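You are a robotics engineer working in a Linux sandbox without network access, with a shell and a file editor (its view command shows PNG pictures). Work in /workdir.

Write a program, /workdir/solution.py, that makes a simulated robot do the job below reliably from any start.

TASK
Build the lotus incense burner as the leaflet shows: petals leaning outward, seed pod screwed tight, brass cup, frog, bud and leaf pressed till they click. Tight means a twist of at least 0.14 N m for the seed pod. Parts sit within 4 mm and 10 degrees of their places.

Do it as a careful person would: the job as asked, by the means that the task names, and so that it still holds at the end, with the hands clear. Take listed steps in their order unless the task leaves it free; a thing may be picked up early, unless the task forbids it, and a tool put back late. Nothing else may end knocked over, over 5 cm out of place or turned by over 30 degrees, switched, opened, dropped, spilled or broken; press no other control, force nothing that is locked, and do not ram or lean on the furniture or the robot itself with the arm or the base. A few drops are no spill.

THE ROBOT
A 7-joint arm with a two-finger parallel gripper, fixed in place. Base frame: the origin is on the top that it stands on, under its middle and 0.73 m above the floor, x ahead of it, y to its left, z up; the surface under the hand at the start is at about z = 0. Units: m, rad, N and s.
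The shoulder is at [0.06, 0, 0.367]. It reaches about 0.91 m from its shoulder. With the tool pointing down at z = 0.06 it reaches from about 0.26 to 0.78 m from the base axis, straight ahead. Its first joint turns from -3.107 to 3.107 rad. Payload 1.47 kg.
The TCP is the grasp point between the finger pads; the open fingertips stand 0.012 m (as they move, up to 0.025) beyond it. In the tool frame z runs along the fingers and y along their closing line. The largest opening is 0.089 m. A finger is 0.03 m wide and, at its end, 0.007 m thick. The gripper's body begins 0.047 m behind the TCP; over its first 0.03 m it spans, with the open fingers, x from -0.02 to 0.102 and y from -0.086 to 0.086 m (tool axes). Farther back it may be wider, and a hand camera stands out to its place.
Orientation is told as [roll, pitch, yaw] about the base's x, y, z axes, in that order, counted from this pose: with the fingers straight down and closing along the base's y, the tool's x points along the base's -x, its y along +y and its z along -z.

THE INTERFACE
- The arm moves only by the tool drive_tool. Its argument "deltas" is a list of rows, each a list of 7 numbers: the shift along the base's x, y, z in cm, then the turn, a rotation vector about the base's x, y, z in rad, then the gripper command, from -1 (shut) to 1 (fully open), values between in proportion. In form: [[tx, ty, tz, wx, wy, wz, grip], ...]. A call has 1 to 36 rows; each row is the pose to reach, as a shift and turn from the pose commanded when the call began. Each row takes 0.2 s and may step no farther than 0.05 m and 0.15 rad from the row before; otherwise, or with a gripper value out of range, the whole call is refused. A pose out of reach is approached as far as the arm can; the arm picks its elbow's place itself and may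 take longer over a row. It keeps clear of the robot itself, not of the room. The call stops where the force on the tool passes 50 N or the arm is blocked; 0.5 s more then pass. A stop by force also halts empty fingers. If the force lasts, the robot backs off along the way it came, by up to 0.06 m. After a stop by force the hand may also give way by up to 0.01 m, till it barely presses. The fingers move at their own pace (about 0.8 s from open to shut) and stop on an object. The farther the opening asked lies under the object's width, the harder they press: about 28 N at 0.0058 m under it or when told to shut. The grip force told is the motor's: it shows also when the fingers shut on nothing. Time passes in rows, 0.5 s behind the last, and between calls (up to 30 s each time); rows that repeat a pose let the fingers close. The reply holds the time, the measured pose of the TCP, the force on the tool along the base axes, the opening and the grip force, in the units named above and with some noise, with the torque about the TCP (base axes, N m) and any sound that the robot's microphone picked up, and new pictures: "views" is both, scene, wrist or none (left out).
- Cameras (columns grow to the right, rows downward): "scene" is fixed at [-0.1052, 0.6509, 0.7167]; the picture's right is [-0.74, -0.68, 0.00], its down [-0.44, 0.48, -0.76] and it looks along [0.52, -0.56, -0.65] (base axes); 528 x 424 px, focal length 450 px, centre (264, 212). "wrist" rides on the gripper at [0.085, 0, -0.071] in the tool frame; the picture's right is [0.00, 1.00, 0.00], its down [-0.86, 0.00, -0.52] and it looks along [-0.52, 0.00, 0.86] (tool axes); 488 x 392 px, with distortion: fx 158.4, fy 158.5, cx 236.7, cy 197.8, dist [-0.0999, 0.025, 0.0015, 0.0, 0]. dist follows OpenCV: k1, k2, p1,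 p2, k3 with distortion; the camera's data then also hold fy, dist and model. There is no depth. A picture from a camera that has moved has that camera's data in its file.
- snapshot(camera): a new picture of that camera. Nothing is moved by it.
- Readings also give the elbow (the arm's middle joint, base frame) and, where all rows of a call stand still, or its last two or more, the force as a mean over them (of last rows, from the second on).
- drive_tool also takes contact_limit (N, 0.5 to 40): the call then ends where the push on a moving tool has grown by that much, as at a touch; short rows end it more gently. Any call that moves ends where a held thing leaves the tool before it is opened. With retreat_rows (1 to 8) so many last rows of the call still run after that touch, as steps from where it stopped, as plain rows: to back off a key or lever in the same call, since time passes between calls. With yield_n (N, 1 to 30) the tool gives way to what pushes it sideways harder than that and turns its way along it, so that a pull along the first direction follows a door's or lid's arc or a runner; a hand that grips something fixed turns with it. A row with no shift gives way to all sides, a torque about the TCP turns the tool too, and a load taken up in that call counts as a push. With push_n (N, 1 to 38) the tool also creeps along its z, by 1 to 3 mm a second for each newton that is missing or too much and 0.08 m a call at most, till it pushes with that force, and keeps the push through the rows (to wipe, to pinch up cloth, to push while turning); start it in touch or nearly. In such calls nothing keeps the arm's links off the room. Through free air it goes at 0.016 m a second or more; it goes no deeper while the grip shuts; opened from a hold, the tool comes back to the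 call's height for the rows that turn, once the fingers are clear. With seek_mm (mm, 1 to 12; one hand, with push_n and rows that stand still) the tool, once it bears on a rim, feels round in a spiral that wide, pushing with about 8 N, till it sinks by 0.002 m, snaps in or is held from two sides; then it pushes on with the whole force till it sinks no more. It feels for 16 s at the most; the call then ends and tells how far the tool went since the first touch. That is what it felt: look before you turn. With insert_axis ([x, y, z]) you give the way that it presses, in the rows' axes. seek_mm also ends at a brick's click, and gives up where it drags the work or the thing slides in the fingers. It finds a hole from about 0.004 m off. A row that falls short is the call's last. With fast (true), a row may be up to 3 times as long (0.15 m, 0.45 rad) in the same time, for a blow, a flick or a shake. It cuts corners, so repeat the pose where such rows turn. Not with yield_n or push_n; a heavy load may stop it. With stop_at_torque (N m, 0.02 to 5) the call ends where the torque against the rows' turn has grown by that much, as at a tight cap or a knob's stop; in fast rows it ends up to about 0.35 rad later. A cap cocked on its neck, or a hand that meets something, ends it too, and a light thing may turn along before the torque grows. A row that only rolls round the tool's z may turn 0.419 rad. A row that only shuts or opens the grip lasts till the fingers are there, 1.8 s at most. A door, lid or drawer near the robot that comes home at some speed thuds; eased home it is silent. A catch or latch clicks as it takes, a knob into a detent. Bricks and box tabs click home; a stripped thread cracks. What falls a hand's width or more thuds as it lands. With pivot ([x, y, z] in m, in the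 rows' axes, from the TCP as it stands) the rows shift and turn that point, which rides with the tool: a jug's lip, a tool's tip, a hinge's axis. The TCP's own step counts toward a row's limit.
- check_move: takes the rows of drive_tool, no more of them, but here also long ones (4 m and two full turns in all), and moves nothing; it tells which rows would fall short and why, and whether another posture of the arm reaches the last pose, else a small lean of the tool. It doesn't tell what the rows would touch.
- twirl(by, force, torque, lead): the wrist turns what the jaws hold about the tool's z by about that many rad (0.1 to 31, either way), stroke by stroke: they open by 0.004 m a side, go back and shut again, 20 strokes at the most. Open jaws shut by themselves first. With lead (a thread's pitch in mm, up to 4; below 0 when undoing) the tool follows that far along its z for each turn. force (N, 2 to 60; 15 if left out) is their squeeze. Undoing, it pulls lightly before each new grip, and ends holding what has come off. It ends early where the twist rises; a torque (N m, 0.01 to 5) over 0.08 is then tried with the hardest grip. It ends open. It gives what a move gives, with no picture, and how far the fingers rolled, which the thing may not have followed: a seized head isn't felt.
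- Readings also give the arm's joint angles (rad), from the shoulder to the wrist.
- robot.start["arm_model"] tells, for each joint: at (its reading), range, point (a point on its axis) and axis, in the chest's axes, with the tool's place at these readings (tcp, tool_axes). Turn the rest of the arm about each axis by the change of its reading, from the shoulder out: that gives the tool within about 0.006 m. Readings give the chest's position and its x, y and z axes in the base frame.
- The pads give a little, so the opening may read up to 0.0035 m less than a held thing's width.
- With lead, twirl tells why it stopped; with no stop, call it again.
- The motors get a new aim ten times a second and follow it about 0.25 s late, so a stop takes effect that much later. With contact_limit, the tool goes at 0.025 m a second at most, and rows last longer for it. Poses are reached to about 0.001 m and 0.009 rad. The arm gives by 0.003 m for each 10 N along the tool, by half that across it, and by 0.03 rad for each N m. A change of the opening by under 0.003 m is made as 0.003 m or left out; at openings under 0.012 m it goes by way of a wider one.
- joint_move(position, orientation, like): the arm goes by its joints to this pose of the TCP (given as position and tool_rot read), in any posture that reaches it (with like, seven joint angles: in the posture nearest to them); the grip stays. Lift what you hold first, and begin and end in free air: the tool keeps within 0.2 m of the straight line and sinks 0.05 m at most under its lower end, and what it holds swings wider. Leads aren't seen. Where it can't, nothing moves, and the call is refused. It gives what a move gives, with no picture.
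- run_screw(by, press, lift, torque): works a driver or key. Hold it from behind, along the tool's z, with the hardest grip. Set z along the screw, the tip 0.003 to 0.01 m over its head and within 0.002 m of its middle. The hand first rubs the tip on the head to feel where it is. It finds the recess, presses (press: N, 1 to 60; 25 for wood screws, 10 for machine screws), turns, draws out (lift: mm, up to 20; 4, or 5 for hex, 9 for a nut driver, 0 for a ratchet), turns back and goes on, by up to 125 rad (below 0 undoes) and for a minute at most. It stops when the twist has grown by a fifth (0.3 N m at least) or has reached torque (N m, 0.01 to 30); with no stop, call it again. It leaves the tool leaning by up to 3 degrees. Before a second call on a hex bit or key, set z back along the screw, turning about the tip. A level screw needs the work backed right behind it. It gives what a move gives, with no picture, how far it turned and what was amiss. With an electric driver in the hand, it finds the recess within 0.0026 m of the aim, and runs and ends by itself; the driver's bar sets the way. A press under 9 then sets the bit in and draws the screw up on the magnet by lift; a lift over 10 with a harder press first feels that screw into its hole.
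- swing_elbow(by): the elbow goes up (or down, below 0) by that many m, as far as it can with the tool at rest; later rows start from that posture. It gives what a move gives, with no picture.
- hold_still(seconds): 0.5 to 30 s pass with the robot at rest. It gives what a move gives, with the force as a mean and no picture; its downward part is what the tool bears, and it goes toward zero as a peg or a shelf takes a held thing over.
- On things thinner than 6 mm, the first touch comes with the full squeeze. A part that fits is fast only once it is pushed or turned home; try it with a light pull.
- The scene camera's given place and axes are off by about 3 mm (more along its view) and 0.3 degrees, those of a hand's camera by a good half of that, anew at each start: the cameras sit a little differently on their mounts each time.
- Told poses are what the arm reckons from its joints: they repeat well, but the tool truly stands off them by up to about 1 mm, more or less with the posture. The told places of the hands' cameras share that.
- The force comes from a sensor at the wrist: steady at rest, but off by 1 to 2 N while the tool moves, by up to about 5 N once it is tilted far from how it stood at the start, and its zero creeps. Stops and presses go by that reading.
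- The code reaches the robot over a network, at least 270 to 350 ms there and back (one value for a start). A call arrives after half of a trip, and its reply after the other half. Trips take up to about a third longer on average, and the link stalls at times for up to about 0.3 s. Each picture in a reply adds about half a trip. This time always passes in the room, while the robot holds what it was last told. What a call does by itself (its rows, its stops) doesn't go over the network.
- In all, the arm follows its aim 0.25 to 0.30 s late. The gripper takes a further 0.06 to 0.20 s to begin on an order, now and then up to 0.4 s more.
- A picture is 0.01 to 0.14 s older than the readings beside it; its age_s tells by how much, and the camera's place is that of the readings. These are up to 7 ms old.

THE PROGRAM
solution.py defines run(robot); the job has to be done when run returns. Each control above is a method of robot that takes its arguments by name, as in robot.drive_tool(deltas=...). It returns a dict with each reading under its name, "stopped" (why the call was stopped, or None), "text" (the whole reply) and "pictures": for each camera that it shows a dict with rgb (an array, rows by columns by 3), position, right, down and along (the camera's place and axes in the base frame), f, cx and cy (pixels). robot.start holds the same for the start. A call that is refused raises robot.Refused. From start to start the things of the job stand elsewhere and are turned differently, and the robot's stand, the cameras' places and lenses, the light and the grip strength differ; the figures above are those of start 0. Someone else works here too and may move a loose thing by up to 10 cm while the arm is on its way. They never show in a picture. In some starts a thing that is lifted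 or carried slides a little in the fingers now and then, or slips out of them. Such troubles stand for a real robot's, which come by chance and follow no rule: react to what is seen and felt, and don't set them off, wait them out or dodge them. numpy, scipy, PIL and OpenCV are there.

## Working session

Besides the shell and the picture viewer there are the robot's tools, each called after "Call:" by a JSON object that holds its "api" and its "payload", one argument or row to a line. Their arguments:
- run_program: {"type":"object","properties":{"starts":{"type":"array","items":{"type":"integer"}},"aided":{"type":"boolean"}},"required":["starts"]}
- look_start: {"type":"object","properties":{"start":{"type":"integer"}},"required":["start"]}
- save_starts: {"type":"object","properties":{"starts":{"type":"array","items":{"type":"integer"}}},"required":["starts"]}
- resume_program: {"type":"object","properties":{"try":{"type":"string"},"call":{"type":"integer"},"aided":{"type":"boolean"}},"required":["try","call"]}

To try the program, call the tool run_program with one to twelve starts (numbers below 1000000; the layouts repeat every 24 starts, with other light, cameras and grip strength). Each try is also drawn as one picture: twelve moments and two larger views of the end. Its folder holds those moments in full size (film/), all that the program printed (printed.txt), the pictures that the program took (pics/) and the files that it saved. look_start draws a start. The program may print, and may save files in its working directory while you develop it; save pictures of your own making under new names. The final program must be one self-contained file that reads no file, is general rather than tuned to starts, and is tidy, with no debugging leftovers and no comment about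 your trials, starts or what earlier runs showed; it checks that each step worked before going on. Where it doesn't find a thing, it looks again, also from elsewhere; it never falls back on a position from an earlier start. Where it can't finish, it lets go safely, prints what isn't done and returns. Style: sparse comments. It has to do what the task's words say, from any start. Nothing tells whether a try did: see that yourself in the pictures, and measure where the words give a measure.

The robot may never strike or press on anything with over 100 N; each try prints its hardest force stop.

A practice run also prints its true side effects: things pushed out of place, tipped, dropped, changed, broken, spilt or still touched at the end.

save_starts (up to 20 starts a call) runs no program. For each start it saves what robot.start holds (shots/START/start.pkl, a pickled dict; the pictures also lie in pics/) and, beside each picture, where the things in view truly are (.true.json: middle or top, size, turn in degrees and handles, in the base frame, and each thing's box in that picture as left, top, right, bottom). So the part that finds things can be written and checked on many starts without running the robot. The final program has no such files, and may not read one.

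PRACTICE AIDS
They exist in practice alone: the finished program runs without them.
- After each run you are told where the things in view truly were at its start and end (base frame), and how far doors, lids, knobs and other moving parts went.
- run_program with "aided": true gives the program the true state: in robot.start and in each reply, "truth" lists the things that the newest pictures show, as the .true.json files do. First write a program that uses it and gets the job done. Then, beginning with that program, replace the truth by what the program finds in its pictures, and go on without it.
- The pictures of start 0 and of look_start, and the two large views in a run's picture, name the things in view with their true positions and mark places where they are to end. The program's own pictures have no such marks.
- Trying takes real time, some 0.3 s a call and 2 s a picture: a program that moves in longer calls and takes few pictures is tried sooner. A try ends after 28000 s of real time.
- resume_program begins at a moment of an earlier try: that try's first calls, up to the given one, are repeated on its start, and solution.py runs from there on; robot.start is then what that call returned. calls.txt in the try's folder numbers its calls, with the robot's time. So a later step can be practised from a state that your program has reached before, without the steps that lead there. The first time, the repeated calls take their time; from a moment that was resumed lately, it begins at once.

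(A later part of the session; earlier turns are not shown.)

```bash
cd /workdir; cat src/10_geom.py src/20_shapes.py src/25_parts.py
```

```text
"""Builds the lotus incense burner in the leaflet's order, guided by the wrist camera and by touch."""
from contextlib import suppress
from copy import copy

import cv2
import numpy as np
from numpy.linalg import inv, norm
from scipy import ndimage
from scipy.interpolate import CubicSpline
from scipy.spatial import ConvexHull, cKDTree
from scipy.spatial.transform import Rotation

MM = 0.001
DEG = np.pi / 180
UP = np.array([0.0, 0.0, 1.0])
LEVEL = 1 - UP
TOOL_DOWN = np.diag([-1.0, 1.0, -1.0])


class Setback(Exception):
    """A step did not work out and has to be looked at anew."""


# ---------------------------------------------------------------- geometry

def unit(v):
    return v / (norm(v, axis=-1, keepdims=True) + 1e-12)


def pose(turn=(0, 0, 0), at=(0, 0, 0)):
    """4x4 poses from rotation vectors and positions; both broadcast."""
    turn, at = np.broadcast_arrays(np.asarray(turn, float), np.asarray(at, float))
    T = np.zeros(turn.shape[:-1] + (4, 4))
    T[..., :3, :3] = Rotation.from_rotvec(turn.reshape(-1, 3).copy()).as_matrix().reshape(turn.shape + (3,))
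    T[..., :3, 3] = at
    T[..., 3, 3] = 1
    return T


def frame(axes, at):
    return pose(Rotation.from_matrix(axes).as_rotvec(), at)


def shift(*v):
    return pose(at=np.squeeze(v))


def yawed(angle):
    return pose(np.multiply.outer(angle, (0, 0, 1.0)))


def pitched(angle):
    return pose(np.multiply.outer(angle, (0, 1.0, 0)))


def rotvec(T):
    return Rotation.from_matrix(T[..., :3, :3].reshape(-1, 3, 3)).as_rotvec().reshape(T.shape[:-2] + (3,))


def put(T, points):
    points = np.asarray(points, float)
    if T.ndim == 2:
        return points @ T[:3, :3].T + T[:3, 3]
    return points @ np.swapaxes(T[..., :3, :3], -1, -2) + T[..., None, :3, 3]


def about(point, turn):
    return pose(turn, point) @ shift(-np.asarray(point))


def between(A, B, share):
    T = pose(np.multiply.outer(share, rotvec(B @ inv(A)))) @ A
    T[..., :3, 3] = A[:3, 3] + np.multiply.outer(share, B[:3, 3] - A[:3, 3])
    return T


def gap(A, B):
    return norm(A[:3, 3] - B[:3, 3]), norm(rotvec(A @ inv(B)))


def tilt_of(T):
    return np.arccos(np.clip(T[..., 2, 2], -1, 1))


def heading(v):
    return np.arctan2(v[..., 1], v[..., 0])


def polar(angle, radius=1.0, z=0.0):
    return np.stack(np.broadcast_arrays(radius * np.cos(angle), radius * np.sin(angle), z), -1)


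def lattice(*axes):
    return np.stack(np.meshgrid(*axes, indexing='ij'), -1).reshape(-1, len(axes))


def thinned(points, step):
    return points[np.unique(np.round(points / step).astype(int) @ (1 << 40, 1 << 20, 1), return_index=True)[1]]


# ---------------------------------------------------------------- shapes (sizes given in mm)

def lathe(profile, sides=32, step=2.0, at=(0, 0)):
    """Mesh of rings from (radius, height) pairs that run from the bottom upward."""
    profile = np.array(profile, float)
    rings = np.vstack([profile[:1]] + [np.linspace(a, b, int(np.ceil(norm(b - a) / step)) + 1)[1:]
                                       for a, b in zip(profile, profile[1:])])
    radius = np.maximum(rings[:, :1], 0.01) * (1 + (np.pi / sides) ** 2 / 3)
    return (polar(np.arange(sides) * 2 * np.pi / sides, radius, rings[:, 1:]) + (*at, 0)) * MM


def slab(thick, wide, low, high, counts=(3, 7, 7), bevel=0.4):
    x, y = thick / 2, wide / 2
    half = np.vstack([np.linspace((x, bevel - y), (x, y - bevel), counts[1] + 1),
                      np.linspace((x - bevel, y), (bevel - x, y), counts[0] + 1)])
    ring = np.vstack([half, -half])
    inset = ring * (1 - bevel / x, 1 - bevel / y)
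    rings = [ring * 0.01, inset] + [ring] * (counts[2] + 1) + [inset, ring * 0.01]
    heights = np.r_[low, low, np.linspace(low + bevel, high - bevel, counts[2] + 1), high, high]
    return np.array([np.c_[r, np.full(len(r), z)] for r, z in zip(rings, heights)]) * MM


def egg(centre, radii, pitch=0.0):
    angles = np.linspace(0, np.pi, 11)
    ball = lathe(np.c_[np.sin(angles), -np.cos(angles)], 16)
    return put(shift(np.multiply(centre, MM)) @ pitched(pitch * DEG), ball * radii)


def blade(lean, length, bow, half_width, hollow, thick):
    """A petal's blade, from tables along its length; it leans toward +x."""
    s = np.r_[0, np.linspace(0, 1, 29), 1]
    stations = (0, 0.07, 0.2, 0.4, 0.6, 0.8, 0.93, 1)
    bow, half_width, hollow, thick = (CubicSpline(stations, row)(s)[:, None]
                                      for row in (bow, half_width, hollow, thick))
    around, ends = (np.arange(28) + 0.5) * np.pi / 14, np.r_[0.02, np.ones(29), 0.02][:, None]
    across, side = np.sin(around) * ends, np.sign(np.cos(around)) * np.abs(np.cos(around)) ** 0.6 * ends
    along = length[0] + (length[1] - length[0]) * s[:, None] + 0 * across
    mesh = np.stack([bow - hollow * across ** 2 + thick / 2 * side, half_width * across, along], -1)
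    return put(pitched(lean * DEG), mesh * MM)


def spots(faces, count):
    """An even choice of faces (middle, normal, area, paint), each standing for the area around it."""
    keys = np.hstack([faces[:, :3] / np.sqrt(faces[:, 6].sum()), 0.12 * faces[:, 3:6]])
    far, owner, chosen = np.full(len(faces), np.inf), np.zeros(len(faces), int), []
    for k in range(count):
        chosen.append(far.argmax())
        new = norm(keys - keys[chosen[-1]], axis=1)
        owner[new < far], far = k, np.minimum(far, new)
    area = np.bincount(owner, faces[:, 6], count)
    mean = np.stack([np.bincount(owner, faces[:, 6] * column, count) for column in faces[:, :6].T], 1)
    return np.c_[mean / (area[:, None] + 1e-12), area / 2, faces[chosen, 7]]


class Shape:
    """Ring meshes, each with its paint; marks are painted or sharp edges on upward faces, with outward normals."""

    def __init__(self, *pieces, marks=None, lowest=-1.0, tint=None):
        self.lowest, self.paints = lowest, [paint for _, paint in pieces]
        self.meshes = [mesh for mesh, _ in pieces]
        edges, faces = [], []
        for mesh, paint in pieces:
            beside = np.roll(mesh, -1, 1)
            area = np.cross(beside[:-1] - mesh[1:], beside[1:] - mesh[:-1])
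            normal = unit(area * 1e6)
            for a, b, left, right in ((mesh[1:-1], beside[1:-1], normal[:-1], normal[1:]),
                                      (mesh[:-1], mesh[1:], np.roll(normal, 1, 1), normal)):
                edges.append(np.stack([(a + b) / 2, b - a, left, right], -2).reshape(-1, 4, 3))
            middle = (mesh[:-1] + mesh[1:] + beside[:-1] + beside[1:]) / 4
            faces.append(np.dstack([middle, normal, norm(area, axis=-1), np.full(area.shape[:2], paint)]))
        self.middle, self.span, self.left, self.right = np.vstack(edges).transpose(1, 0, 2)
        self.spots = np.vstack([spots(f.reshape(-1, 8), 70 if i == 0 else 30) for i, f in enumerate(faces)])
        self.spots[70:, 6] *= 2
        if tint:
            paint, low, high = tint
            self.spots[:70, 7][(self.spots[:70, 2] > low * MM) & (self.spots[:70, 2] < high * MM)] = paint
            self.paints.append(paint)
        self.points = thinned(np.vstack([mesh.reshape(-1, 3) for mesh in self.meshes]), 1.5 * MM)
        self.centre = (self.points.min(0) + self.points.max(0)) / 2
        self.hull = self.points[ConvexHull(self.points).vertices]
        self.size = norm(self.points - self.centre, axis=1).max()
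        self.marks = np.zeros((0, 2, 3)) if marks is None else np.array(marks)

    def draw(self, view, T, mask, corner=0, zoom=1):
        for mesh in self.meshes:
            rings = np.round((view.pixels(put(T, mesh)) - corner) * zoom * 16).astype('i4')
            for i in range(len(rings) - 1):
                cv2.fillConvexPoly(mask, cv2.convexHull(rings[i:i + 2].reshape(-1, 2)), 1, shift=4)
        return mask

    def outline(self, view, T):
        """Points on the visible edges, their outward directions in the picture and their weights."""
        eye = put(inv(T), view.T[:3, 3])
        rays = unit(self.middle - eye)
        left, right = (self.left * rays).sum(1), (self.right * rays).sum(1)
        i = np.flatnonzero((left * right < 0) & (self.middle[:, 2] > self.lowest))
        outward = unit(np.abs(right[i, None]) * self.left[i] + np.abs(left[i, None]) * self.right[i])
        along = unit(np.cross(rays[i], outward))
        length = np.abs((self.span[i] * along).sum(1))
        marks = self.marks[unit(eye - self.marks[:, 0])[:, 2] > 0.45]
        points, outward = np.vstack([self.middle[i], marks[:, 0]]), np.vstack([outward, marks[:, 1]])
        along, length = np.vstack([along, np.cross(UP, marks[:, 1])]), np.r_[length, np.full(len(marks), 3 * MM)]
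        at, ahead, out = (view.pixels(put(T, points + 1e-4 * d)) for d in (0, along, outward))
        weight = length * norm(ahead - at, axis=1) * 1e4
        normal = unit((ahead - at)[:, ::-1] * (1, -1))
        normal *= np.sign((normal * (out - at)).sum(1))[:, None]
        keep = (weight > 0.1) & view.inside(at, 5)
        if keep.any():
            corner = at[keep].min(0) - 4
            size = ((at[keep].max(0) + 4 - corner) * 3).astype(int)
            mask = self.draw(view, T, np.zeros(size[::-1], 'u1'), corner, 3)
            beyond = np.clip(np.round((at + normal - corner) * 3).astype(int), 0, size - 1)
            keep[:len(i)] &= mask[beyond[:len(i), 1], beyond[:len(i), 0]] == 0
        return points[keep], normal[keep], np.minimum(weight[keep], 2.5) / 2


# ---------------------------------------------------------------- the parts

TOP, WOOD, GLAZE, KHAKI, WHITE, PINK, PALE, BRASS, LIME, MOSS, GREEN, BROWN, TEAK = range(13)
# Hue and its tolerance in degrees, range of saturation, range of brightness; all against the table top.
PAINTS = {TOP: (0, 90, 0, 0.05, -0.5, 0.25), WOOD: (-63, 5, 0.17, 0.33, -0.5, 0.5),
          GLAZE: (-157, 9, 0.2, 0.6, -0.7, 0.5), KHAKI: (-80, 3, 0.17, 0.45, -0.7, 0.6),
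          WHITE: (90, 90, 0, 0.12, 0.36, 2), PINK: (23, 14, 0.2, 0.9, -0.8, 2), PALE: (40, 55, 0.08, 0.7, -0.5, 2),
          BRASS: (-72, 8, 0.42, 2, -1.7, 1), LIME: (-95, 4, 0.35, 2, -0.9, 0.8),
          MOSS: (-113, 6, 0.22, 0.5, -0.9, 0.5), GREEN: (-122, 6, 0.45, 1.2, -0.9, 0.6),
          BROWN: (-23, 10, 0.11, 0.36, -2, -0.4), TEAK: (-48, 14, 0.08, 0.45, -1.2, 0.3)}
RACK_TOP = 20 * MM
TAB = 13 * MM
PINK_SEATS = yawed((180 + 72 * np.arange(5)) * DEG) @ shift(25.5 * MM, 0, 41 * MM)
WHITE_SEATS = yawed(72 * np.arange(5) * DEG) @ shift(46 * MM, 0, 27 * MM)
GREEN_SOCKET, PINK_SOCKET, PEG = (76.05, 55.25), (76.05, -55.25), (-88, 0)


def ring_marks(at, radius, z, count):
    outward = polar(np.arange(count) * 2 * np.pi / count)
    return list(np.stack([(outward * radius + (*at, z)) * MM, outward], 1))


def slot_marks(seats, width):
    edge = [((s * 3, u * width, 0), (s, 0, 0)) for s in (1, -1) for u in np.linspace(-0.33, 0.33, 5)]
    edge += [((u, s * width / 2, 0), (0, s, 0)) for s in (1, -1) for u in (-0.8, 0.8)]
    return [(put(T, np.multiply(at, MM)), T[:3, :3] @ out) for T in seats for at, out in edge]


def socket(at):
    return lathe([(11.5, 13), (9.8, 24.5), (9.3, 25), (0, 25)], 24, at=at)


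HUB = Shape((lathe([(57.1, 14), (57.1, 25.5), (56.6, 26.5), (55.6, 27), (35, 27), (35, 39.5), (34.5, 40.5),
                    (33.5, 41), (3.8, 41), (3.8, 55), (0, 55)], 96), KHAKI),
            (socket(GREEN_SOCKET), GREEN), (socket(PINK_SOCKET), PINK),
            marks=slot_marks(PINK_SEATS, 12) + slot_marks(WHITE_SEATS, 16)
            + ring_marks(GREEN_SOCKET, 3.8, 25, 8) + ring_marks(PINK_SOCKET, 3.8, 25, 8), lowest=16.5 * MM)
DISH = Shape((lathe([(116, 0), (120, 14), (114, 15), (100, 11), (58, 10)], 120, 4), GLAZE),
             *zip(HUB.meshes, (KHAKI, GREEN, PINK)), (lathe([(2.9, 10), (2.9, 20), (0, 20)], 8, at=PEG), BRASS))
PINK_SLOTS = pose(at=np.array([(-75, -68, 20), (-75, 0, 20), (-75, 68, 20), (-5, -34, 20), (-5, 34, 20)]) * MM)
WHITE_SLOTS = pose(at=np.array([(-75, -74, 20), (-75, 0, 20), (-75, 74, 20), (0, -37, 20), (0, 37, 20)]) * MM)
PINK_HOLE, WHITE_HOLE = (75, -50), (80, 70)
PINK_RACK, WHITE_RACK = (Shape((slab(210, 220, 0, 20, (70, 70, 4)), WOOD), lowest=15 * MM,
                               marks=slot_marks(slots, width) + ring_marks(hole, 3.8, 20, 8))
                         for slots, width, hole in ((PINK_SLOTS, 12, PINK_HOLE), (WHITE_SLOTS, 16, WHITE_HOLE)))
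PLATE = Shape((slab(280, 350, 0, 100) + (0, 0.04, 0), TOP))
LEAFLET = Shape((put(pitched(28.5 * DEG), slab(3, 420, 0, 301, (1, 50, 40))), WHITE))


class Kind:
    """A sort of part. Its z points up in the finished burner.

    holds are (x, z, width across y) of the places to grip it: the first to fit it, the second only to turn it over.
    lies are the tilts at which it rests; stem is how deep it stands in a rack.
    """

    def __init__(self, name, shape, holds, lies, stem=0.0, spins=True, round=True):
        self.name, self.shape, self.spins, self.round = name, shape, spins, round and spins
        self.holds = [(np.array([x, 0, z]) * MM, width * MM) for x, z, width in holds]
        self.hold, self.stem, self.lies = self.holds[0][0], stem * MM, np.multiply(lies, DEG)
        self.heart = shape.meshes[0].reshape(-1, 3).mean(0)

    def resting(self, tilt, height=0.0):
        """Its pose at that tilt on a flat top, with the heart over the origin."""
        T = pitched(tilt) @ shift(-self.heart)
        return shift(0, 0, height - put(T, self.shape.hull)[:, 2].min()) @ T

    def rests(self, height):
        """Its poses at rest at that height, the commonest first; a stem or tab may stand in a hole."""
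        standing = [self.resting(0, height - self.stem)] if self.stem and height else []
        return standing + [self.resting(tilt, height) for tilt in self.lies]


PINK_PETAL = Kind('pink petal', Shape(
    (blade(22.5, (-1.6, 53.1), (-0.3, 0.9, 2.5, 3.7, 3.4, 1.5, -0.4, -1.7), (5.7, 9.7, 14.6, 17.4, 15, 9.3, 4.4, 1.2),
           (0.4, 1.4, 3.5, 4.9, 3.4, 1.1, 0.2, 0), (4.9, 4.8, 4.7, 4.5, 4.2, 3.9, 3.6, 1.7)), PINK),
    (slab(5.7, 11.75, -13, 0.4), KHAKI), tint=(PALE, -5, 22)),
    [(6.8, 19, 34), (0, -8.5, 11.7)], (69, -113), 12.4, spins=False)
WHITE_PETAL = Kind('white petal', Shape(
    (blade(39, (-2.1, 58.4), (0.1, 1.5, 3.8, 6.1, 6.5, 4.7, 2.3, 0.5), (7.2, 12.3, 18.2, 22.8, 21.8, 14.2, 6.7, 1.5),
           (0.5, 1.9, 4.8, 7.9, 6.2, 1.7, 0.2, 0), (4.9, 4.9, 4.8, 4.7, 4.5, 4.3, 4.2, 2.1)), WHITE),
    (slab(5.8, 15.7, -13, 0.5), KHAKI), tint=(PALE, 40, 50)),
    [(15.5, 21.3, 45.5), (0, -8.5, 15.7)], (51.5, -128), 12.4, spins=False)
POD = Kind('seed pod', Shape(
    (lathe([(0, 0), (10.4, 0), (11.6, 13), (18.6, 27.3), (18.6, 41.1), (18.1, 41.8), (9.2, 41.8), (9.2, 28), (0, 28)],
           40), LIME), marks=ring_marks((0, 0), 9.2, 41.8, 16)), [(0, 35, 37), (0, 7, 22.5)], (0, 73, 180))
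CUP = Kind('brass cup', Shape(
    (lathe([(0, 0), (7.6, 0), (8, 0.6), (8.4, 16.5), (9.1, 17.5), (9.1, 18.6), (8.8, 19), (7, 19), (7, 11.5),
            (0, 11.5)], step=1.5), BRASS),
    marks=ring_marks((0, 0), 7, 19, 14)), [(0, 15, 18), (0, 4, 17.5)], (0, 90, 180))
CONE = Kind('incense cone', Shape(
    (lathe([(0, 0), (6.2, 0), (5.9, 18.6), (3.3, 26.9), (1, 33.5), (0, 34)], 24, 1.5), BROWN)), [(0, 16, 12)], (0, 90))
FROG = Kind('frog', Shape(
    (lathe([(0, 0), (15.8, 0), (16.9, 1.8), (16.9, 10.8), (15.4, 12.4), (0, 12.7)], 40), MOSS),
    (egg((-1.7, 0, 24.1), (13, 7, 5.2), -18), MOSS), (egg((6.1, 0, 29.7), (7.8, 3.4, 3), -9), MOSS),
    *[(egg((x, side * y, z), radii, pitch), MOSS) for side in (1, -1) for x, y, z, radii, pitch in
      ((7.4, 3.7, 32.3, 0.9, 0), (-6.9, 9.9, 20.8, (6.7, 0.8, 0.8), -55), (6.1, 7.3, 19.7, (1.7, 1.9, 7), -13))]),
    [(0, 7.5, 33.8)], (0, 100, -100), round=False)
BUD = Kind('bud', Shape(
    (lathe([(0, 87.5), (7.7, 88.2), (11.9, 92.8), (13.1, 99.5), (12, 105.9), (8.8, 114.1), (1.4, 123), (0, 123.2)]),
     PINK), (lathe([(0, 0), (2.3, 0), (3, 87.5)], 16, 2.5), BRASS)), [(0, 99, 26), (0, 55, 5.6)], (84,), 17)
LEAF = Kind('leaf', Shape(
    (lathe([(0, 74.6), (3.7, 74.6), (22.4, 79.6), (26.9, 83), (27.2, 88), (26.5, 91), (0, 90)], 48), GREEN),
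    (lathe([(0, 0), (2.7, 0), (3.1, 9), (3.7, 74.6)], 16, 2.5), BRASS)),
    [(0, 86, 54), (0, 45, 6.8)], (74, 180), 17)
```

```bash
cd /workdir; cat src/30_view.py src/40_chain.py
```

```text
# ---------------------------------------------------------------- seeing

class Lens:
    """What all pictures share: the camera's true seat, the colour of the light and the leaflet's board."""

    def __init__(self):
        self.correction = np.eye(4)
        self.light = np.ones(3)
        self.board = None


class View:
    def __init__(self, picture, lens, opening):
        self.lens, self.opening = lens, opening
        self.rgb = picture['rgb']
        self.told = frame(np.stack([picture[k] for k in ('right', 'down', 'along')], 1), picture['position'])
        self.focal = np.array([picture['f'], picture.get('fy', picture['f'])])
        self.centre = np.array([picture['cx'], picture['cy']])
        self.dist = np.array(picture.get('dist', np.zeros(5)), float)
        self.nudge = np.eye(4)
        self.cache = {}

    @property
    def T(self):
        return self.told @ self.lens.correction @ self.nudge

    def kept(self, name, make):
        if name not in self.cache:
            self.cache[name] = make()
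        return self.cache[name]

    def project(self, local):
        k1, k2, p1, p2, _ = self.dist.tolist()
        depth = np.maximum(local[..., 2], 1e-3)
        x, y = np.clip(local[..., 0] / depth, -3, 3), np.clip(local[..., 1] / depth, -3, 3)
        r2 = x * x + y * y
        gain = 1 + r2 * (k1 + k2 * r2) + 2 * (p1 * y + p2 * x)
        return np.stack([x * gain + p2 * r2, y * gain + p1 * r2], -1) * self.focal + self.centre

    def pixels(self, points):
        return self.project(put(inv(self.T), points))

    def rays(self, pixels):
        matrix = np.array([[self.focal[0], 0, self.centre[0]], [0, self.focal[1], self.centre[1]], [0, 0, 1]])
        flat = cv2.undistortPoints(np.array(pixels, float).reshape(-1, 1, 2), matrix, self.dist)[:, 0]
        return unit(np.c_[flat, np.ones(len(flat))]) @ self.T[:3, :3].T

    def inside(self, pixels, margin=0):
        return ((pixels >= margin) & (pixels <= np.array(self.rgb.shape[1::-1]) - 1 - margin)).all(-1)

    def read(self, image, pixels):
        """The image's values at the nearest pixels, or at its border."""
        index = np.round(pixels).astype('i4')
        return image[np.clip(index[..., 1], 0, image.shape[0] - 1), np.clip(index[..., 0], 0, image.shape[1] - 1)]

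    def hand_mask(self):
        """Where the picture shows the hand, or ends."""
        def make():
            mask = np.zeros(self.rgb.shape[:2], 'u1')
            to_camera = inv(CAMERA @ self.lens.correction)
            blocks = hand_blocks(self.opening, self.opening)[:5]
            for (x0, x1, y0, y1, z), back in zip(blocks, np.r_[blocks[1:4, 4] - 2 * MM, -0.075, -0.09]):
                for side in (1, -1):
                    corners = lattice((x0, x1), np.linspace(y0, y1, 4) * side, np.linspace(back, z, 4))
                    corners = self.project(put(to_camera, corners))
                    cv2.fillConvexPoly(mask, cv2.convexHull(np.round(corners).astype('i4')), 1)
            mask[:3], mask[:, 0], mask[:, -1], mask[int(0.79 * len(mask)):] = 1, 1, 1, 1
            return cv2.dilate(mask, np.ones((3, 3), 'u1')) > 0
        return self.kept('hand', make)

    def shows(self, points, pixels):
        """Whether the points are hidden neither by the hand nor by the leaflet."""
        free = ~self.read(self.hand_mask(), pixels)
        if self.lens.board is not None:
            eye, local = put(inv(self.lens.board), self.T[:3, 3]), put(inv(self.lens.board), points)
            hit = eye + (local - eye) * (eye[0] / (eye[0] - local[..., :1] + 1e-9))
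            free = free & ~((local[..., 0] * eye[0] < 0) & (np.abs(hit[..., 1]) < 0.215) & (hit[..., 2] < 0.305))
        return free

    def tones(self):
        """Per pixel two log colour ratios and the log brightness, all against the table top's."""
        def make():
            logs = np.log(cv2.GaussianBlur(self.rgb.astype('f4'), (0, 0), 0.6) / self.lens.light.astype('f4') + 0.08)
            red, blue, level = logs[..., 0] - logs[..., 1], logs[..., 2] - logs[..., 1], logs.mean(-1)
            plain = (np.hypot(red, blue) < 0.08) & (np.abs(level) < 0.7) & ~self.hand_mask()
            small = (slice(None, None, 4),) * 2
            weight, around = plain[small].astype('f4'), 0.08
            for _ in range(3):
                total = cv2.GaussianBlur(weight, (0, 0), 7) + 0.02
                around = (cv2.GaussianBlur(weight * level[small], (0, 0), 7) + 0.02 * np.mean(around)) / total
                weight = plain[small] / (1 + ((level[small] - around) / 0.12) ** 4)
            return np.dstack([red, blue, level - cv2.resize(around, level.shape[::-1])])
        return self.kept('tones', make)

    def paint(self, paint, blur=0.0):
        """How much each pixel looks like that paint, from 0 to 1."""
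        def make():
            if blur:
                return cv2.GaussianBlur(self.paint(paint), (0, 0), blur)
            red, blue, level = np.moveaxis(self.tones(), -1, 0)
            hue, slack, low, high, dim, bright = PAINTS[paint]
            strength = np.hypot(red, blue)
            off = np.abs((np.arctan2(blue, red) - hue * DEG + np.pi) % (2 * np.pi) - np.pi)
            misfit = np.square(np.maximum(off - slack * DEG, 0) * strength / (0.015 + 0.06 * strength)) * (slack < 90)
            misfit += np.square((strength - np.clip(strength, low, high)) / (0.02 + 0.18 * low))
            misfit += np.square((level - np.clip(level, dim, bright)) / 0.09)
            return np.exp(-0.5 * misfit).astype('f4')
        return self.kept((paint, blur), make)

    def edges(self, at, normal, reach):
        """Offset along each normal of the nearest clear edge, and how clear it is."""
        steps = np.arange(-reach - 2, reach + 2.01, 0.5)
        line, side = at[:, None] + steps[:, None] * normal[:, None], normal[:, None, ::-1] * (0.7, -0.7)
        image = self.kept('image', lambda: self.rgb.astype('f4') * np.float32(110 / self.lens.light))
        profile = sum(cv2.remap(image, (line + s * side).astype('f4'), None, cv2.INTER_CUBIC,
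                                borderMode=cv2.BORDER_REPLICATE) for s in (-1, 0, 1)) / 3
        slope, steps = profile[:, 2:] - profile[:, :-2], steps[2:-2]
        grey = slope.mean(-1, keepdims=True)
        strength = np.sqrt(grey[..., 0] ** 2 + 3 * ((slope - grey) ** 2).sum(-1))
        left, peak, right = strength[:, :-2], strength[:, 1:-1], strength[:, 2:]
        merit = (peak >= right) & (peak > left) & (np.abs(steps) <= reach)
        merit = merit * np.sqrt(peak) * np.minimum(peak / 8, 1) * np.exp(-0.6 * (steps / reach) ** 2)
        best = merit.argmax(1)
        left, peak, right = (a[np.arange(len(at)), best] for a in (left, peak, right))
        offset = steps[best] + 0.25 * (left - right) / np.minimum(left - 2 * peak + right, -1e-6)
        found = merit.max(1) > 0
        return offset * found, np.clip((peak - 2) / 12, 0, 1) * found


def twist(x):
    return pose(x[3:], x[:3])


def spread(T, slide, lift, tip, spin):
    """Covariance of a pose, in its own axes, from deviations along and about the level and upright axes."""
    axes = np.kron(np.eye(2), T[:3, :3])
    return axes.T @ np.diag(np.square([slide, slide, lift, tip, tip, spin])) @ axes


def fit(shape, T, prior, views, reaches, covers=(), ground=None, slack=0.25 * MM, calibrate=False):
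    """Fits a shape's edges to the views, past the covers (shape, pose) and above the ground.

    Returns the pose, its covariance and the share of the outline that lies on edges.
    """
    if not views:
        return T, prior, 0.0
    size = 12 + 6 * len(views)
    lens, start, seat = views[0].lens, T, views[0].lens.correction
    stiffness = np.diag(1 / np.square(np.r_[np.ones(6), np.repeat((2 * MM, 0.004) if calibrate else (1e-7, 1e-7), 3),
                                            np.tile(np.repeat((slack, 2.5 * slack), 3), len(views))]))
    stiffness[:6, :6] = inv(prior)
    x, support = np.zeros(size), 0.0
    masks = [cover_masks(view, covers, put(T, shape.centre), shape.size) for view in views]
    for reach in reaches:
        rows, misses, weights, lengths = [], [], [], []
        for k, (view, mask) in enumerate(zip(views, masks)):
            points, normal, length = shape.outline(view, T)
            world = put(T, points)
            at, depth = view.pixels(world), norm(world - view.T[:3, 3], axis=1)
            seen = view.shows(world, at) & (view.read(mask, at) > depth)
            if ground:
                seen &= ~sunk(world, ground)
            if seen.sum() < 4:
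                continue
            points, normal, length, world, at = (a[seen] for a in (points, normal, length, world, at))
            miss, clear = view.edges(at, normal, reach)
            pull = np.stack([((view.pixels(world + d) - at) * normal).sum(1) for d in np.eye(3) * 1e-5], 1) * 1e5
            row = np.zeros((len(at), size))
            own, held = pull @ T[:3, :3], pull @ view.T[:3, :3]
            row[:, :6] = np.hstack([own, np.cross(points, own)])
            row[:, 6:12] = -np.hstack([held, np.cross(put(inv(view.T), world), held)])
            row[:, 12 + 6 * k:18 + 6 * k] = row[:, 6:12]
            rows.append(row), misses.append(miss), weights.append(length * clear), lengths.append(length)
        if not rows:
            support, hessian = 0.0, stiffness
            break
        J, miss, weight, step = np.vstack(rows), np.concatenate(misses), np.concatenate(weights), np.zeros(size)
        for scale in np.maximum(reach * np.array([0.8, 0.4, 0.25, 0.25]), 0.35):
            trust = weight / (1 + ((miss - J @ step) / scale) ** 2) ** 1.5 / 0.45 ** 2
            hessian = J.T @ (trust[:, None] * J) + stiffness
            step = np.linalg.solve(hessian, J.T @ (trust * miss) - stiffness @ x)
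        x += step
        support = (weight * np.exp(-((miss - J @ step) / 0.7) ** 2)).sum() / np.concatenate(lengths).sum()
        T, lens.correction = start @ twist(x[:6]), seat @ twist(x[6:12]) if calibrate else seat
        for view, nudge in zip(views, x[12:].reshape(-1, 6)):
            view.nudge = twist(nudge)
    for view in views:
        view.nudge = np.eye(4)
    return T, inv(hessian)[:6, :6], support


def drift(shape, A, B, view):
    """By how many pixels the shape's visible outline differs between two poses."""
    points, normal, length = shape.outline(view, A)
    at = view.pixels(put(A, points))
    moved = ((view.pixels(put(B, points)) - at) * normal).sum(1)
    weight = length * view.shows(put(A, points), at)
    return np.sqrt((weight * moved ** 2).sum() / (weight.sum() + 1e-9))


def sunk(points, ground):
    height = ground(points)
    return (height > 0) & (points[..., 2] < height + 1 * MM)


def cover_masks(view, covers, centre, size):
    """Per pixel the distance from which on something is hidden by the covers."""
    depth, eye = np.full(view.rgb.shape[:2], 9.0, 'f4'), view.T[:3, 3]
    for shape, T in covers:
        middle = put(T, shape.centre)
        if norm(np.cross(middle - eye, unit(centre - eye))) < shape.size + size:
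            mask = cv2.dilate(shape.draw(view, T, np.zeros(depth.shape, 'u1')), np.ones((5, 5), 'u1')) > 0
            depth[mask] = np.minimum(depth[mask], norm(middle - eye) - 0.3 * shape.size)
    return depth


def likeness(shape, poses, views, blur, ground=None):
    """For each pose the seen area that has the shape's paints less that which has not, and the seen area."""
    points, normals, area, paints = shape.spots[:, :3], shape.spots[:, 3:6], shape.spots[:, 6], shape.spots[:, 7]
    area = area / area.sum()
    if ground:
        area = area * ~sunk(put(poses, points), ground)
    score, total = np.zeros(len(poses)), np.full(len(poses), 1e-6)
    for view in views:
        T = (inv(view.T) @ poses).astype('f4')
        local = put(T, points)
        facing = -(normals @ np.swapaxes(T[:, :3, :3], 1, 2) * unit(local)).sum(-1)
        at = view.project(local)
        weight = area * np.maximum(facing, 0) * ~view.read(view.hand_mask(), at) / len(views)
        for paint in set(shape.paints):
            i = paints == paint
            score += (weight[:, i] * (1.5 * view.read(view.paint(paint, blur), at[:, i]) - 0.5)).sum(1)
        total += weight.sum(1)
    return score, total


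def drawn(view, things):
    mask = np.zeros(view.rgb.shape[:2], 'u1')
    for shape, T in things:
        if put(inv(view.T) @ T, shape.centre)[2] > 0.04:
            shape.draw(view, T, mask)
    return mask


def halo(shape, T, view, covers):
    """How much of the shape's main paint lies just outside its outline."""
    points, normal, length = shape.outline(view, T)
    at = view.pixels(put(T, points)) + 2.5 * normal
    length = length * (view.read(cover_masks(view, covers, put(T, shape.centre), shape.size), at) > 8)
    outside = view.read(drawn(view, [(shape, T)]), at) == 0
    return (length * outside * view.read(view.paint(shape.paints[0]), at)).sum() / (length.sum() + 1e-9)


def climb(merit, poses, pivot, steps, random, keep=24):
    """Improves the best of the poses by random steps (shift, turn) about their pivot; the best come first."""
    values = merit(poses, 0)
    for stage, (slide, turn) in enumerate(steps):
        order = np.argsort(-values)[:max(keep, 3 * keep >> stage)]
        poses, count = poses[order], len(order)
        moves = pose(random.normal(size=(count, 14, 3)) * turn, random.normal(size=(count, 14, 3)) * slide)
        moves[:, 0] = np.eye(4)
        centres = pose(at=put(poses, [pivot]))
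        tries = centres @ moves @ inv(centres) @ poses[:, None]
        values = merit(tries.reshape(-1, 4, 4), stage / len(steps)).reshape(count, -1)
        poses, values = tries[np.arange(count), values.argmax(1)], values.max(1)
    return poses[np.argsort(-values)]


def nearest_views(views, point, count):
    """The nearest views that show the point, from different sides."""
    views = [v for v in views if v.shows(point, v.pixels(point)) and v.inside(v.pixels(point), 12)]
    chosen = []
    for view in sorted(views, key=lambda v: norm(v.T[:3, 3] - point)):
        if all(unit(view.T[:3, 3] - point) @ unit(v.T[:3, 3] - point) < 0.985 for v in chosen):
            chosen.append(view)
    return chosen[:count]


def votes(views, paint, points, size, known=()):
    """How well the views agree on a patch of that paint and about that size at the points, known things aside."""
    score, total = np.zeros(len(points)), np.zeros(len(points))
    for view in views:
        at, far = view.pixels(points), norm(points - view.T[:3, 3], axis=1)
        taken = drawn(view, [(shape, T) for shape, T in known if paint in shape.paints])
        image = view.paint(paint) * (1 - cv2.dilate(taken, np.ones((3, 3), 'u1')))
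        blur = max(0.25 * size * view.focal[0] / (view.T[2, 3] + 0.05), 0.6)
        patch = cv2.GaussianBlur(image, (0, 0), blur) - cv2.GaussianBlur(image, (0, 0), 4 * blur)
        weight = view.shows(points, at) * np.minimum(0.4 / far, 1.2) ** 3
        score += weight * view.read(patch, at)
        total += weight
    return score / (total + 0.6)


def table_colour(views):
    """The colour of the top, as the commonest dull colour in the views."""
    colours = np.vstack([view.rgb[4:220:3, ::3].reshape(-1, 3) for view in views]) + 1.0
    ratios = np.log(colours[:, ::2] / colours[:, 1:2])
    mode = np.median(ratios, 0)
    for _ in range(8):
        near = norm(ratios - mode, axis=1) < 0.06
        mode = np.median(ratios[near], 0)
    return np.median(colours[near, 1]) * np.exp([mode[0], 0, mode[1]])


# ---------------------------------------------------------------- the arm

class Chain:
    """Kinematics of the arm, for many postures at once."""

    def __init__(self, start):
        model, chest = start['arm_model'], np.array(start['chest position'])
        self.rest = np.array(model['at'])
        self.low, self.high = np.array(model['range']).T
        self.points = np.array(model['point']) + chest
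        self.axes = unit(np.array(model['axis'], float))
        self.tool = frame(np.array(model['tool_axes']).T, np.array(model['tcp']) + chest)
        self.foot = self.points[0] * (1, 1, 0)
        self.cross = np.cross(np.eye(3), self.axes[:, None])

    def forward(self, q):
        """Tool poses, joint points and joint axes."""
        R, t = np.tile(np.eye(3), (len(q), 1, 1)), np.zeros((len(q), 3))
        points, axes = [], []
        for point, axis, K, angle in zip(self.points, self.axes, self.cross, (q - self.rest).T):
            points.append(R @ point + t)
            axes.append(R @ axis)
            R = R @ (np.eye(3) + np.sin(angle)[:, None, None] * K + (1 - np.cos(angle))[:, None, None] * (K @ K))
            t = points[-1] - R @ point
        T = np.tile(np.eye(4), (len(q), 1, 1))
        T[:, :3, :3], T[:, :3, 3] = R, t
        return T @ self.tool, np.stack(points, 1), np.stack(axes, 1)

    def solve(self, T, q, rounds=30):
        """Postures near q that reach T, and whether they do."""
        q, todo = np.array(q, float), np.arange(len(T))
        low, high = self.low + 0.12, self.high - 0.12
        for _ in range(rounds):
            now, points, axes = self.forward(q[todo])
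            error = np.hstack([T[todo, :3, 3] - now[:, :3, 3], 0.25 * rotvec(T[todo] @ inv(now))])
            busy = np.abs(error).max(1) > 0.5 * MM
            todo, error, now, points, axes = todo[busy], error[busy], now[busy], points[busy], axes[busy]
            if not len(todo):
                break
            J = np.concatenate([np.cross(axes, now[:, None, :3, 3] - points), 0.25 * axes], -1)
            for _ in range(2):
                normal = np.swapaxes(J, 1, 2) @ J + 2e-4 * np.eye(6)
                step = (J @ np.linalg.solve(normal, error[..., None]))[..., 0]
                J[((q[todo] <= low) & (step < 0)) | ((q[todo] >= high) & (step > 0))] = 0
            step *= np.minimum(1, 0.5 / (np.abs(step).max(1, keepdims=True) + 1e-9))
            q[todo] = np.clip(q[todo] + step, low, high)
        done = np.ones(len(T), bool)
        done[todo] = False
        return q, done

    def seeds(self, T, swing, flip):
        """Rough postures for T with the elbow swung aside and the wrist flipped or not."""
        wrist = T[:, :3, 3] - 0.247 * T[:, :3, 2] - self.points[0]
        wrist -= unit(wrist * (1, 1, 0)) * (-0.06 if flip else 0.06)
        span = np.clip(norm(wrist, axis=1), 0.15, 0.63)
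        bend = np.arccos(np.clip((span ** 2 - 0.298 ** 2 - 0.351 ** 2) / (2 * 0.298 * 0.351), -1, 1))
        lift = np.arctan2(0.351 * np.sin(bend), 0.298 + 0.351 * np.cos(bend))
        q = np.zeros((len(T), 7))
        q[:, 0] = heading(wrist) - 0.8 * swing
        q[:, 1] = np.arctan2(norm(wrist[:, :2], axis=1), wrist[:, 2]) - lift - 0.18
        q[:, 2] = swing
        q[:, 3] = bend + 0.4
        _, _, axes = self.forward(q)
        along, hinge, z = axes[:, 4], axes[:, 5], T[:, :3, 2]
        wanted = unit(np.cross(along, z)) * (-1 if flip else 1)
        q[:, 4] = np.arctan2((np.cross(hinge, wanted) * along).sum(1), (hinge * wanted).sum(1))
        q[:, 5] = np.arccos(np.clip((along * z).sum(1), -1, 1)) * (-1 if flip else 1)
        q[:, 6] = rotvec(inv(self.forward(q)[0]) @ T)[:, 2]
        return np.clip(q, self.low + 0.12, self.high - 0.12)

    def balls(self, q):
        """Centres of the balls, of radii BALLS, that cover the links."""
        T, points, axes = self.forward(q)
        shoulder, elbow, wrist = points[:, 1], points[:, 3], points[:, 4]
        centres = [shoulder + s * (elbow - shoulder) for s in (0.5, 0.75, 1)]
        centres += [wrist - s * axes[:, 4] for s in (0.3, 0.22, 0.15, 0.08)]
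        centres += [wrist + s * axes[:, 5] for s in (-0.03, 0.03)]
        centres += [T[:, :3, 3] - s * T[:, :3, 2] for s in (0.27, 0.22, 0.17, 0.12)]
        return np.stack(centres, 1)


BALLS = np.array([65, 70, 80, 60, 52, 52, 52, 52, 52, 48, 48, 48, 48]) * MM
```

```bash
cd /workdir; cat src/50_hand.py src/65_clutter.py
```

```text
WIDEST = 0.089
CAMERA = frame(np.array([(0, 1, 0), (-0.8555, 0, -0.5178), (-0.5178, 0, 0.8555)]).T, (0.085, 0, -0.071))


def fingertip(opening):
    return np.sqrt((55 * MM) ** 2 - (opening / 2 - 9 * MM) ** 2) - 29.7 * MM


def hand_blocks(inner, outer):
    """The hand as blocks (x from, x to, |y| from, |y| to, z to) that reach back along the tool without end."""
    a, b, tip = inner / 2 / MM, outer / 2 / MM, fingertip(inner) / MM
    return MM * np.array([(-15, 15, a, b + 7, tip), (-15, 15, a, b + 12, tip - 18), (-17, 17, a, b + 24, tip - 37),
                          (-19, 19, a, b + 40, tip - 51), (-23, 23, -1, 56, -45), (-40, 40, -1, 52, -75),
                          (20, 84, -1, 23, -66), (80, 117, -1, 23, -57), (-58, 0, -1, 25, -88)])


def block_corners(blocks):
    return np.vstack([lattice(b[:2], (-b[3], b[3]), (b[4], -0.1)) for b in blocks])


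class HandField:
    """Distances to the hand with its fingers anywhere between two openings, on a grid of 1 mm in the tool's frame."""
    LOW, HIGH, FAR = np.array([-80, 0, -170]), np.array([145, 115, 52]), 20 * MM

    def __init__(self, inner, outer):
        blocks = hand_blocks(inner, outer)
        self.corners = block_corners(blocks)
        x, y, z = (np.arange(a, b + 1, dtype='f4') * np.float32(MM) for a, b in zip(self.LOW, self.HIGH))
        best = np.full((len(x), len(y), len(z)), self.FAR ** 2, 'f4')
        for x0, x1, y0, y1, z1 in blocks.astype('f4'):
            dx, dy, dz = ((v - np.clip(v, a, b)) ** 2 for v, a, b in ((x, x0, x1), (y, y0, y1), (z, -0.15, z1)))
            np.minimum(best, dx[:, None, None] + dy[:, None] + dz, out=best)
        self.grid = np.sqrt(best).astype('f2')

    def room(self, points, offsets):
        """The least distance of the points (tool's frame) from the hand, moved by each of the offsets."""
        points = np.round(np.c_[points[:, 0], np.abs(points[:, 1]), points[:, 2]] / MM).astype('i4') - self.LOW
        top = self.HIGH - self.LOW
        points = points[((points >= 0) & (points <= top)).all(1)]
        points = points[self.grid[tuple(points.T)] < 0.99 * self.FAR]
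        moved = np.clip(points - np.round(offsets / MM).astype('i4')[:, None], 0, top)
        return self.grid[moved[..., 0], moved[..., 1], moved[..., 2]].min(1, initial=self.FAR)


def own_body(foot):
    """Points on the robot's mounting plate and column, and on the post beside them."""
    plate = lattice(np.arange(-140, 141, 10), np.arange(-135, 216, 10), (0, 35, 70, 85, 100)) * MM
    angle, height = lattice(np.arange(0, 6.28, 0.25), np.arange(0.1, 0.9, 0.015)).T
    column = polar(angle, 0.066, height)[height < 0.44] + foot
    return np.vstack([plate, column]), polar(angle, 0.04, height) + (-0.09, 0.16, 0)


class Space:
    """What stands about, as points above a flat top; snags are tool poses at which something went wrong."""

    def __init__(self, chain, fine=(), rough=(), ground=None, snags=()):
        self.chain, self.ground, self.snags = chain, ground, snags
        body, post = own_body(chain.foot)
        self.fine, self.rough = np.vstack([np.zeros((0, 3)), *fine]), np.vstack([body, post, *rough])
        self.own, self.others = cKDTree(body), cKDTree(np.vstack([thinned(self.fine, 8 * MM), post, *rough]))

    def hand_room(self, T, offsets, field):
        """For poses close together and each offset: the hand's room to things, also when raised, and to the ground."""
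        corners = put(T, (field.corners[field.corners[:, 2] > -0.09] + offsets[:, None]).reshape(-1, 3))
        floor = (corners[..., 2] - self.ground(corners)).reshape(len(T), len(offsets), -1).min(-1)
        room, centre = np.zeros(floor.shape), T[:, :3, 3].mean(0)
        far = norm(self.fine - centre, axis=1)
        fine = np.vstack([self.fine[far < 0.05], thinned(self.fine[(far >= 0.05) & (far < 0.2)], 4 * MM)])
        fine = fine[(fine[:, 2] > self.ground(fine) + 0.5 * MM) | (fine[:, 2] > self.ground(centre[None]) + 2 * MM)]
        coarse = thinned(fine, 4 * MM)
        fine = np.vstack([fine] + [(coarse - h * UP)[coarse[:, 2] > h] for h in (0.01, 0.022, 0.04)])
        rough = self.rough[norm(self.rough - centre, axis=1) < 0.22]
        for i in np.flatnonzero(floor.max(1) > 0):
            near, clutter = (field.room(put(inv(T[i]), points), offsets) for points in (fine, rough))
            room[i] = np.minimum(near, clutter - 4 * MM)
        return room, floor

    def arm_room(self, q):
        balls = self.chain.balls(q)
        room = np.minimum(self.others.query(balls, distance_upper_bound=0.15)[0], balls[..., 2]) - BALLS
        own = self.own.query(balls[:, 4:], distance_upper_bound=0.15)[0] - BALLS[4:]
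        return np.minimum(room.min(1), own.min(1))

    def travel_room(self, q, opening, load):
        """Free room around arm, hand and load in postures q, roughly."""
        T = self.chain.forward(q)[0]
        tip, half = fingertip(opening), opening / 2
        points = np.vstack([block_corners(hand_blocks(opening, opening)[[0, 3, 7]]), load,
                            lattice([0], (-half, 0, half), (tip, 0, -0.03)), [(0.06, 0, -0.07)]])
        points = put(T, points)
        room = np.minimum(self.others.query(points, distance_upper_bound=0.1)[0], points[..., 2] - 0.03)
        room = np.minimum(room, self.own.query(points, distance_upper_bound=0.1)[0])
        return np.minimum(room.min(1), self.arm_room(q) + 0.01)

    def postures(self, T, near):
        """For each pose the best posture and its cost, which is infinite where there is none."""
        best, costs = np.zeros((len(T), 7)), np.full(len(T), np.inf)
        chain = self.chain
        starts = [np.tile(near, (len(T), 1))]
        starts += [chain.seeds(T, swing, flip) for swing, flip in SWINGS]
        for seed in starts:
            q, done = chain.solve(T, seed)
            i = np.flatnonzero(done)
            if not len(i):
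                continue
            q, room = q[i], self.arm_room(q[i])
            slack = np.minimum(q - chain.low, chain.high - q).min(1)
            cost = (0.5 * np.abs(q[:, 2]) + 0.35 * np.abs(q[:, 4]) + 0.12 * np.abs(q - near).max(1)
                    + 1.5 * (q[:, 5] < 0) + 3 * np.maximum(0.35 - np.abs(q[:, 5]), 0)
                    + 4 * np.maximum(0.35 - slack, 0) + 3 * np.maximum(1.0 - q[:, 3], 0)
                    + 40 * np.maximum(0.045 - room, 0))
            better = (room > 0.012) & (cost < costs[i])
            best[i[better]], costs[i[better]] = q[better], cost[better]
        return best, costs

    def approaches(self, T, raised, near):
        """For each pose the posture at its raised pose from which to go there, and the cost of that."""
        q, cost = self.postures(T, near)
        above, done = self.chain.solve(raised, q)
        done &= (np.abs(above - q).max(1) < 0.9) & (self.arm_room(above) > 0.012)
        for snag in self.snags:
            alike = np.exp(-(norm(rotvec(T @ inv(snag)), axis=1) / 0.35) ** 2)
            cost += (0.5 + 2 * alike) * (norm(T[:, :3, 3] - snag[:3, 3], axis=1) < 0.025)
        return above, np.where(done, cost, np.inf)

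    def hides(self, point, T):
        """Whether something stands between the point and the camera at each tool pose."""
        rays = unit(put(T, [CAMERA[:3, 3]]) - point) * np.arange(0.014, 0.08, 0.005)[:, None]
        return self.others.query(point + rays, distance_upper_bound=0.01)[0].min(1) < 5 * MM


SWINGS = ((0, False), (0.6, False), (-0.6, False), (1.2, False), (-1.2, False), (0.7, True), (-0.7, True))


class Hand:
    """The robot's calls, with the commanded pose kept track of."""

    def __init__(self, robot):
        self.robot, self.chain = robot, Chain(robot.start)
        self.opening, self.load, self.clicks = WIDEST, np.zeros((0, 3)), 0
        self.random = np.random.default_rng(0)
        self.note(robot.start)
        self.aim = self.at

    def note(self, reply):
        self.reply = reply
        self.at = frame(Rotation.from_euler('xyz', reply['tool_rot']).as_matrix() @ TOOL_DOWN, reply['position'])
        self.q, self.width = np.array(reply['joint angles']), reply['grip_width']
        self.force = np.array(reply['contact_force'])
        heard = [line for line in reply.get('text', '').split('\n') if line.startswith('heard')]
        self.clicks += any('snap' in line or 'click' in line for line in heard)
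        return reply

    def rows(self, path):
        grip = np.clip(2 * self.opening / WIDEST - 1, -1, 1)
        return [[*(100 * (T[:3, 3] - self.aim[:3, 3])).tolist(), *rotvec(T @ inv(self.aim)).tolist(), float(grip)]
                for T in path]

    def call(self, control, **arguments):
        try:
            return self.note(control(**arguments))
        except self.robot.Refused as refusal:
            raise Setback(f'the robot refuses ({refusal})')

    def drive(self, path, **options):
        reply = self.call(self.robot.drive_tool, deltas=self.rows(path), **options)
        self.aim = self.at if reply['stopped'] or 'short' in reply['text'] else path[-1]
        return reply

    def line(self, goal, speed):
        far, turn = gap(self.aim, goal)
        count = int(np.clip(np.ceil(max(far / (0.2 * speed), turn / 0.1)), 1, 34))
        return list(between(self.aim, goal, np.arange(1, count + 1) / count))

    def move(self, goal, speed=0.1, **options):
        return self.drive(self.line(goal, speed) + [goal], **options)

    def can_move(self, *goals):
        return 'every row is in reach' in self.robot.check_move(deltas=self.rows(goals))['text']

    def grip(self, opening):
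        self.opening = opening
        self.drive([self.aim] * 4)

    def jump(self, T, q):
        angles = Rotation.from_matrix(T[:3, :3] @ TOOL_DOWN).as_euler('xyz')
        self.call(self.robot.joint_move, position=T[:3, 3].tolist(), orientation=angles.tolist(), like=q.tolist())
        self.aim = T
        if self.reply['stopped'] or gap(self.at, T)[0] > 8 * MM:
            self.aim = self.at
            raise Setback('the arm was stopped on its way')

    def route(self, goal, space):
        """Postures that lead to the goal through free air."""
        ends = space.travel_room(np.array([self.q, goal]), self.opening, self.load)

        def is_free(route, room):
            q = np.vstack([np.linspace(a, b, int(np.abs(b - a).max() / 0.05) + 3) for a, b in zip(route, route[1:])])
            away = np.stack([np.abs(q - end).max(1) for end in (self.q, goal)], 1)
            needed = np.minimum((ends - 4 * MM + 0.06 * away).min(1), room)
            return (space.travel_room(q, self.opening, self.load) >= needed).all()

        def raised(q, by, inward=2):
            T = self.chain.forward(q[None])[0]
            out = T[0, :3, 3] * LEVEL - self.chain.foot
            return self.chain.solve(shift(by * UP + inward * by * (0.4 * unit(out) - out)) @ T, q[None])[0][0]

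        def ways(detours):
            middle, low, high = (self.q + goal) / 2, self.chain.low + 0.3, self.chain.high - 0.3
            yield []
            for h in (0.06, 0.15):
                yield [raised(middle, h)]
            for inward, h in lattice((0, 2), (0.08, 0.16, 0.26)):
                yield [raised(self.q, h, inward), raised(goal, h, inward)]
            for _ in range(detours):
                via = np.clip(middle + self.random.normal(0, 0.4, 7), low, high)
                yield [raised(self.q, 0.12, 0), raised(via, 0.2), raised(goal, 0.12, 0)]

        for room, detours in ((0.04, 0), (0.025, 30), (0.014, 60)):
            for way in ways(detours):
                if is_free([self.q, *way, goal], room):
                    return [self.q, *way, goal]
        raise Setback('no free way for the arm')

    def legs(self, a, b):
        """Splits a joint move till the tool keeps near its straight line."""
        path = self.chain.forward(np.linspace(a, b, 9))[0][:, :3, 3]
        bow = norm(path - np.linspace(path[0], path[-1], 9), axis=1).max()
        if bow < 0.14 and path[:, 2].min() > min(path[0, 2], path[-1, 2]) - 0.03:
            return [b]
        return self.legs(a, (a + b) / 2) + self.legs((a + b) / 2, b)

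    def travel(self, T, q, space):
        route = self.route(q, space)
        stops = [stop for a, b in zip(route, route[1:]) for stop in self.legs(a, b)]
        for stop in stops[:-1]:
            self.jump(self.chain.forward(stop[None])[0][0], stop)
        self.jump(T, q)

    def face(self, target, eyes, space, limit=0.02):
        """Takes the camera to the handiest of the given places, with the target in its free view."""
        rays = unit(np.asarray(target) - np.atleast_2d(eyes))
        turns = unit(np.cross(UP, rays + (1e-6, 0, 0))) * np.arccos(rays[:, 2:])
        sights = pose(turns, np.atleast_2d(eyes))[:, None, None] @ yawed(np.arange(0, 360, 30) * DEG)[:, None]
        T = (sights @ pose(np.outer((-8 * DEG, -22 * DEG), (1, 0, 0))) @ inv(CAMERA)).reshape(-1, 4, 4)
        T = T[T[:, 2, 2] < -0.5]
        q, cost = space.postures(T, self.q)
        cost += 0.25 * np.abs(q - self.q).max(1) + 1.5 * (1 + T[:, 2, 2])
        cost[space.travel_room(q, self.opening, self.load) < limit] = np.inf
        for i in np.argsort(cost)[:4]:
            if np.isfinite(cost[i]):
                try:
                    self.travel(T[i], q[i], space)
                    return True
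                except Setback:
                    continue
        return False


class Clutter:
    """Room that the pictures have not shown to be empty, as a grid of cells over the top."""
    STEP = 8 * MM

    def __init__(self, world):
        self.world = world
        side, heights = np.arange(-0.72, 0.72, self.STEP), np.arange(0.006, 0.165, self.STEP)
        cells = lattice(side, side, heights) + world.dish.T[:3, 3] * LEVEL
        self.shape, self.cells = (len(side), len(side), len(heights)), cells.astype('f4')
        self.beyond = world.outside(cells[::len(heights)]).reshape(len(side), -1) > 0.01
        self.unknown = np.flatnonzero(world.in_reach(cells))
        self.votes = np.zeros(len(self.unknown), int)
        self.points = np.zeros((0, 3))

    def clear_pixels(self, view):
        world = self.world
        clear = view.paint(TOP, 0.7) > 0.45
        for fixture in [world.dish, *world.racks]:
            clear |= (drawn(view, [(fixture.shape, fixture.T)]) > 0) & (view.paint(fixture.shape.paints[0], 0.7) > 0.3)
        known = world.covers() + [(HUB, world.dish.T), (LEAFLET, world.leaflet), (PLATE, np.eye(4))]
        clear |= cv2.dilate(drawn(view, known), np.ones((5, 5), 'u1')) > 0
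        clear = cv2.morphologyEx(clear.astype('u1'), cv2.MORPH_OPEN, np.ones((3, 3), 'u1'))
        return cv2.morphologyEx(clear, cv2.MORPH_CLOSE, np.ones((7, 7), 'u1')) > 0

    def carve(self, views):
        """One clear view empties a cell among the things of the job; beyond them the views vote."""
        for view in views:
            cells, eye = self.cells[self.unknown], view.T[:3, 3]
            at, behind = view.pixels(cells), cover_masks(view, self.world.covers(), eye - UP, 9) + 0.07
            seen = view.shows(cells, at) & (norm(cells - eye, axis=1) < view.read(behind, at))
            furniture = cv2.morphologyEx((view.paint(TEAK, 0.7) > 0.4).astype('u1'), cv2.MORPH_OPEN, np.ones((19, 19)))
            clear = view.read(self.clear_pixels(view), at) | (view.read(furniture, at) > 0) & (cells[:, 2] > 0.04)
            weight = np.where(self.beyond.ravel()[self.unknown // self.shape[2]], 3, 20)
            votes = np.minimum(self.votes + seen * np.where(clear, -weight, 1), 8)
            self.unknown, self.votes = self.unknown[votes > -5], votes[votes > -5]
        solid = np.zeros(self.shape, bool)
        solid.flat[self.unknown[self.votes >= 0]] = True
        labels = ndimage.label(solid, np.ones((3, 3, 3)))[0]
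        standing = np.intersect1d(labels[..., :4], np.flatnonzero(np.bincount(labels.ravel()) > 5))
        solid &= np.isin(labels, standing)
        solid[self.beyond & solid[..., 3:6].all(-1), :15] = True
        self.points = self.cells[(solid & ~ndimage.binary_erosion(solid)).ravel()].astype(float)

    def space(self, but=None):
        """Everything that stands about but that part."""
        world = self.world
        board = put(world.lens.board, lattice([-0.002], np.arange(-0.21, 0.211, 0.007), np.arange(0, 0.302, 0.007)))
        base = put(world.leaflet, lattice(np.arange(0, 0.19, 0.01), (-0.2, 0.2), [0.01]))
        wall = put(world.wall, lattice([0], np.arange(-0.9, 0.9, 0.02), np.arange(0, 0.9, 0.02)))
        things = world.covers(but) + [(fixture.shape, fixture.T) for fixture in [world.dish, *world.racks]]
        return Space(world.chain, [put(T, shape.points) for shape, T in things], [self.points, board, base, wall],
                     world.ground, world.snags)
```

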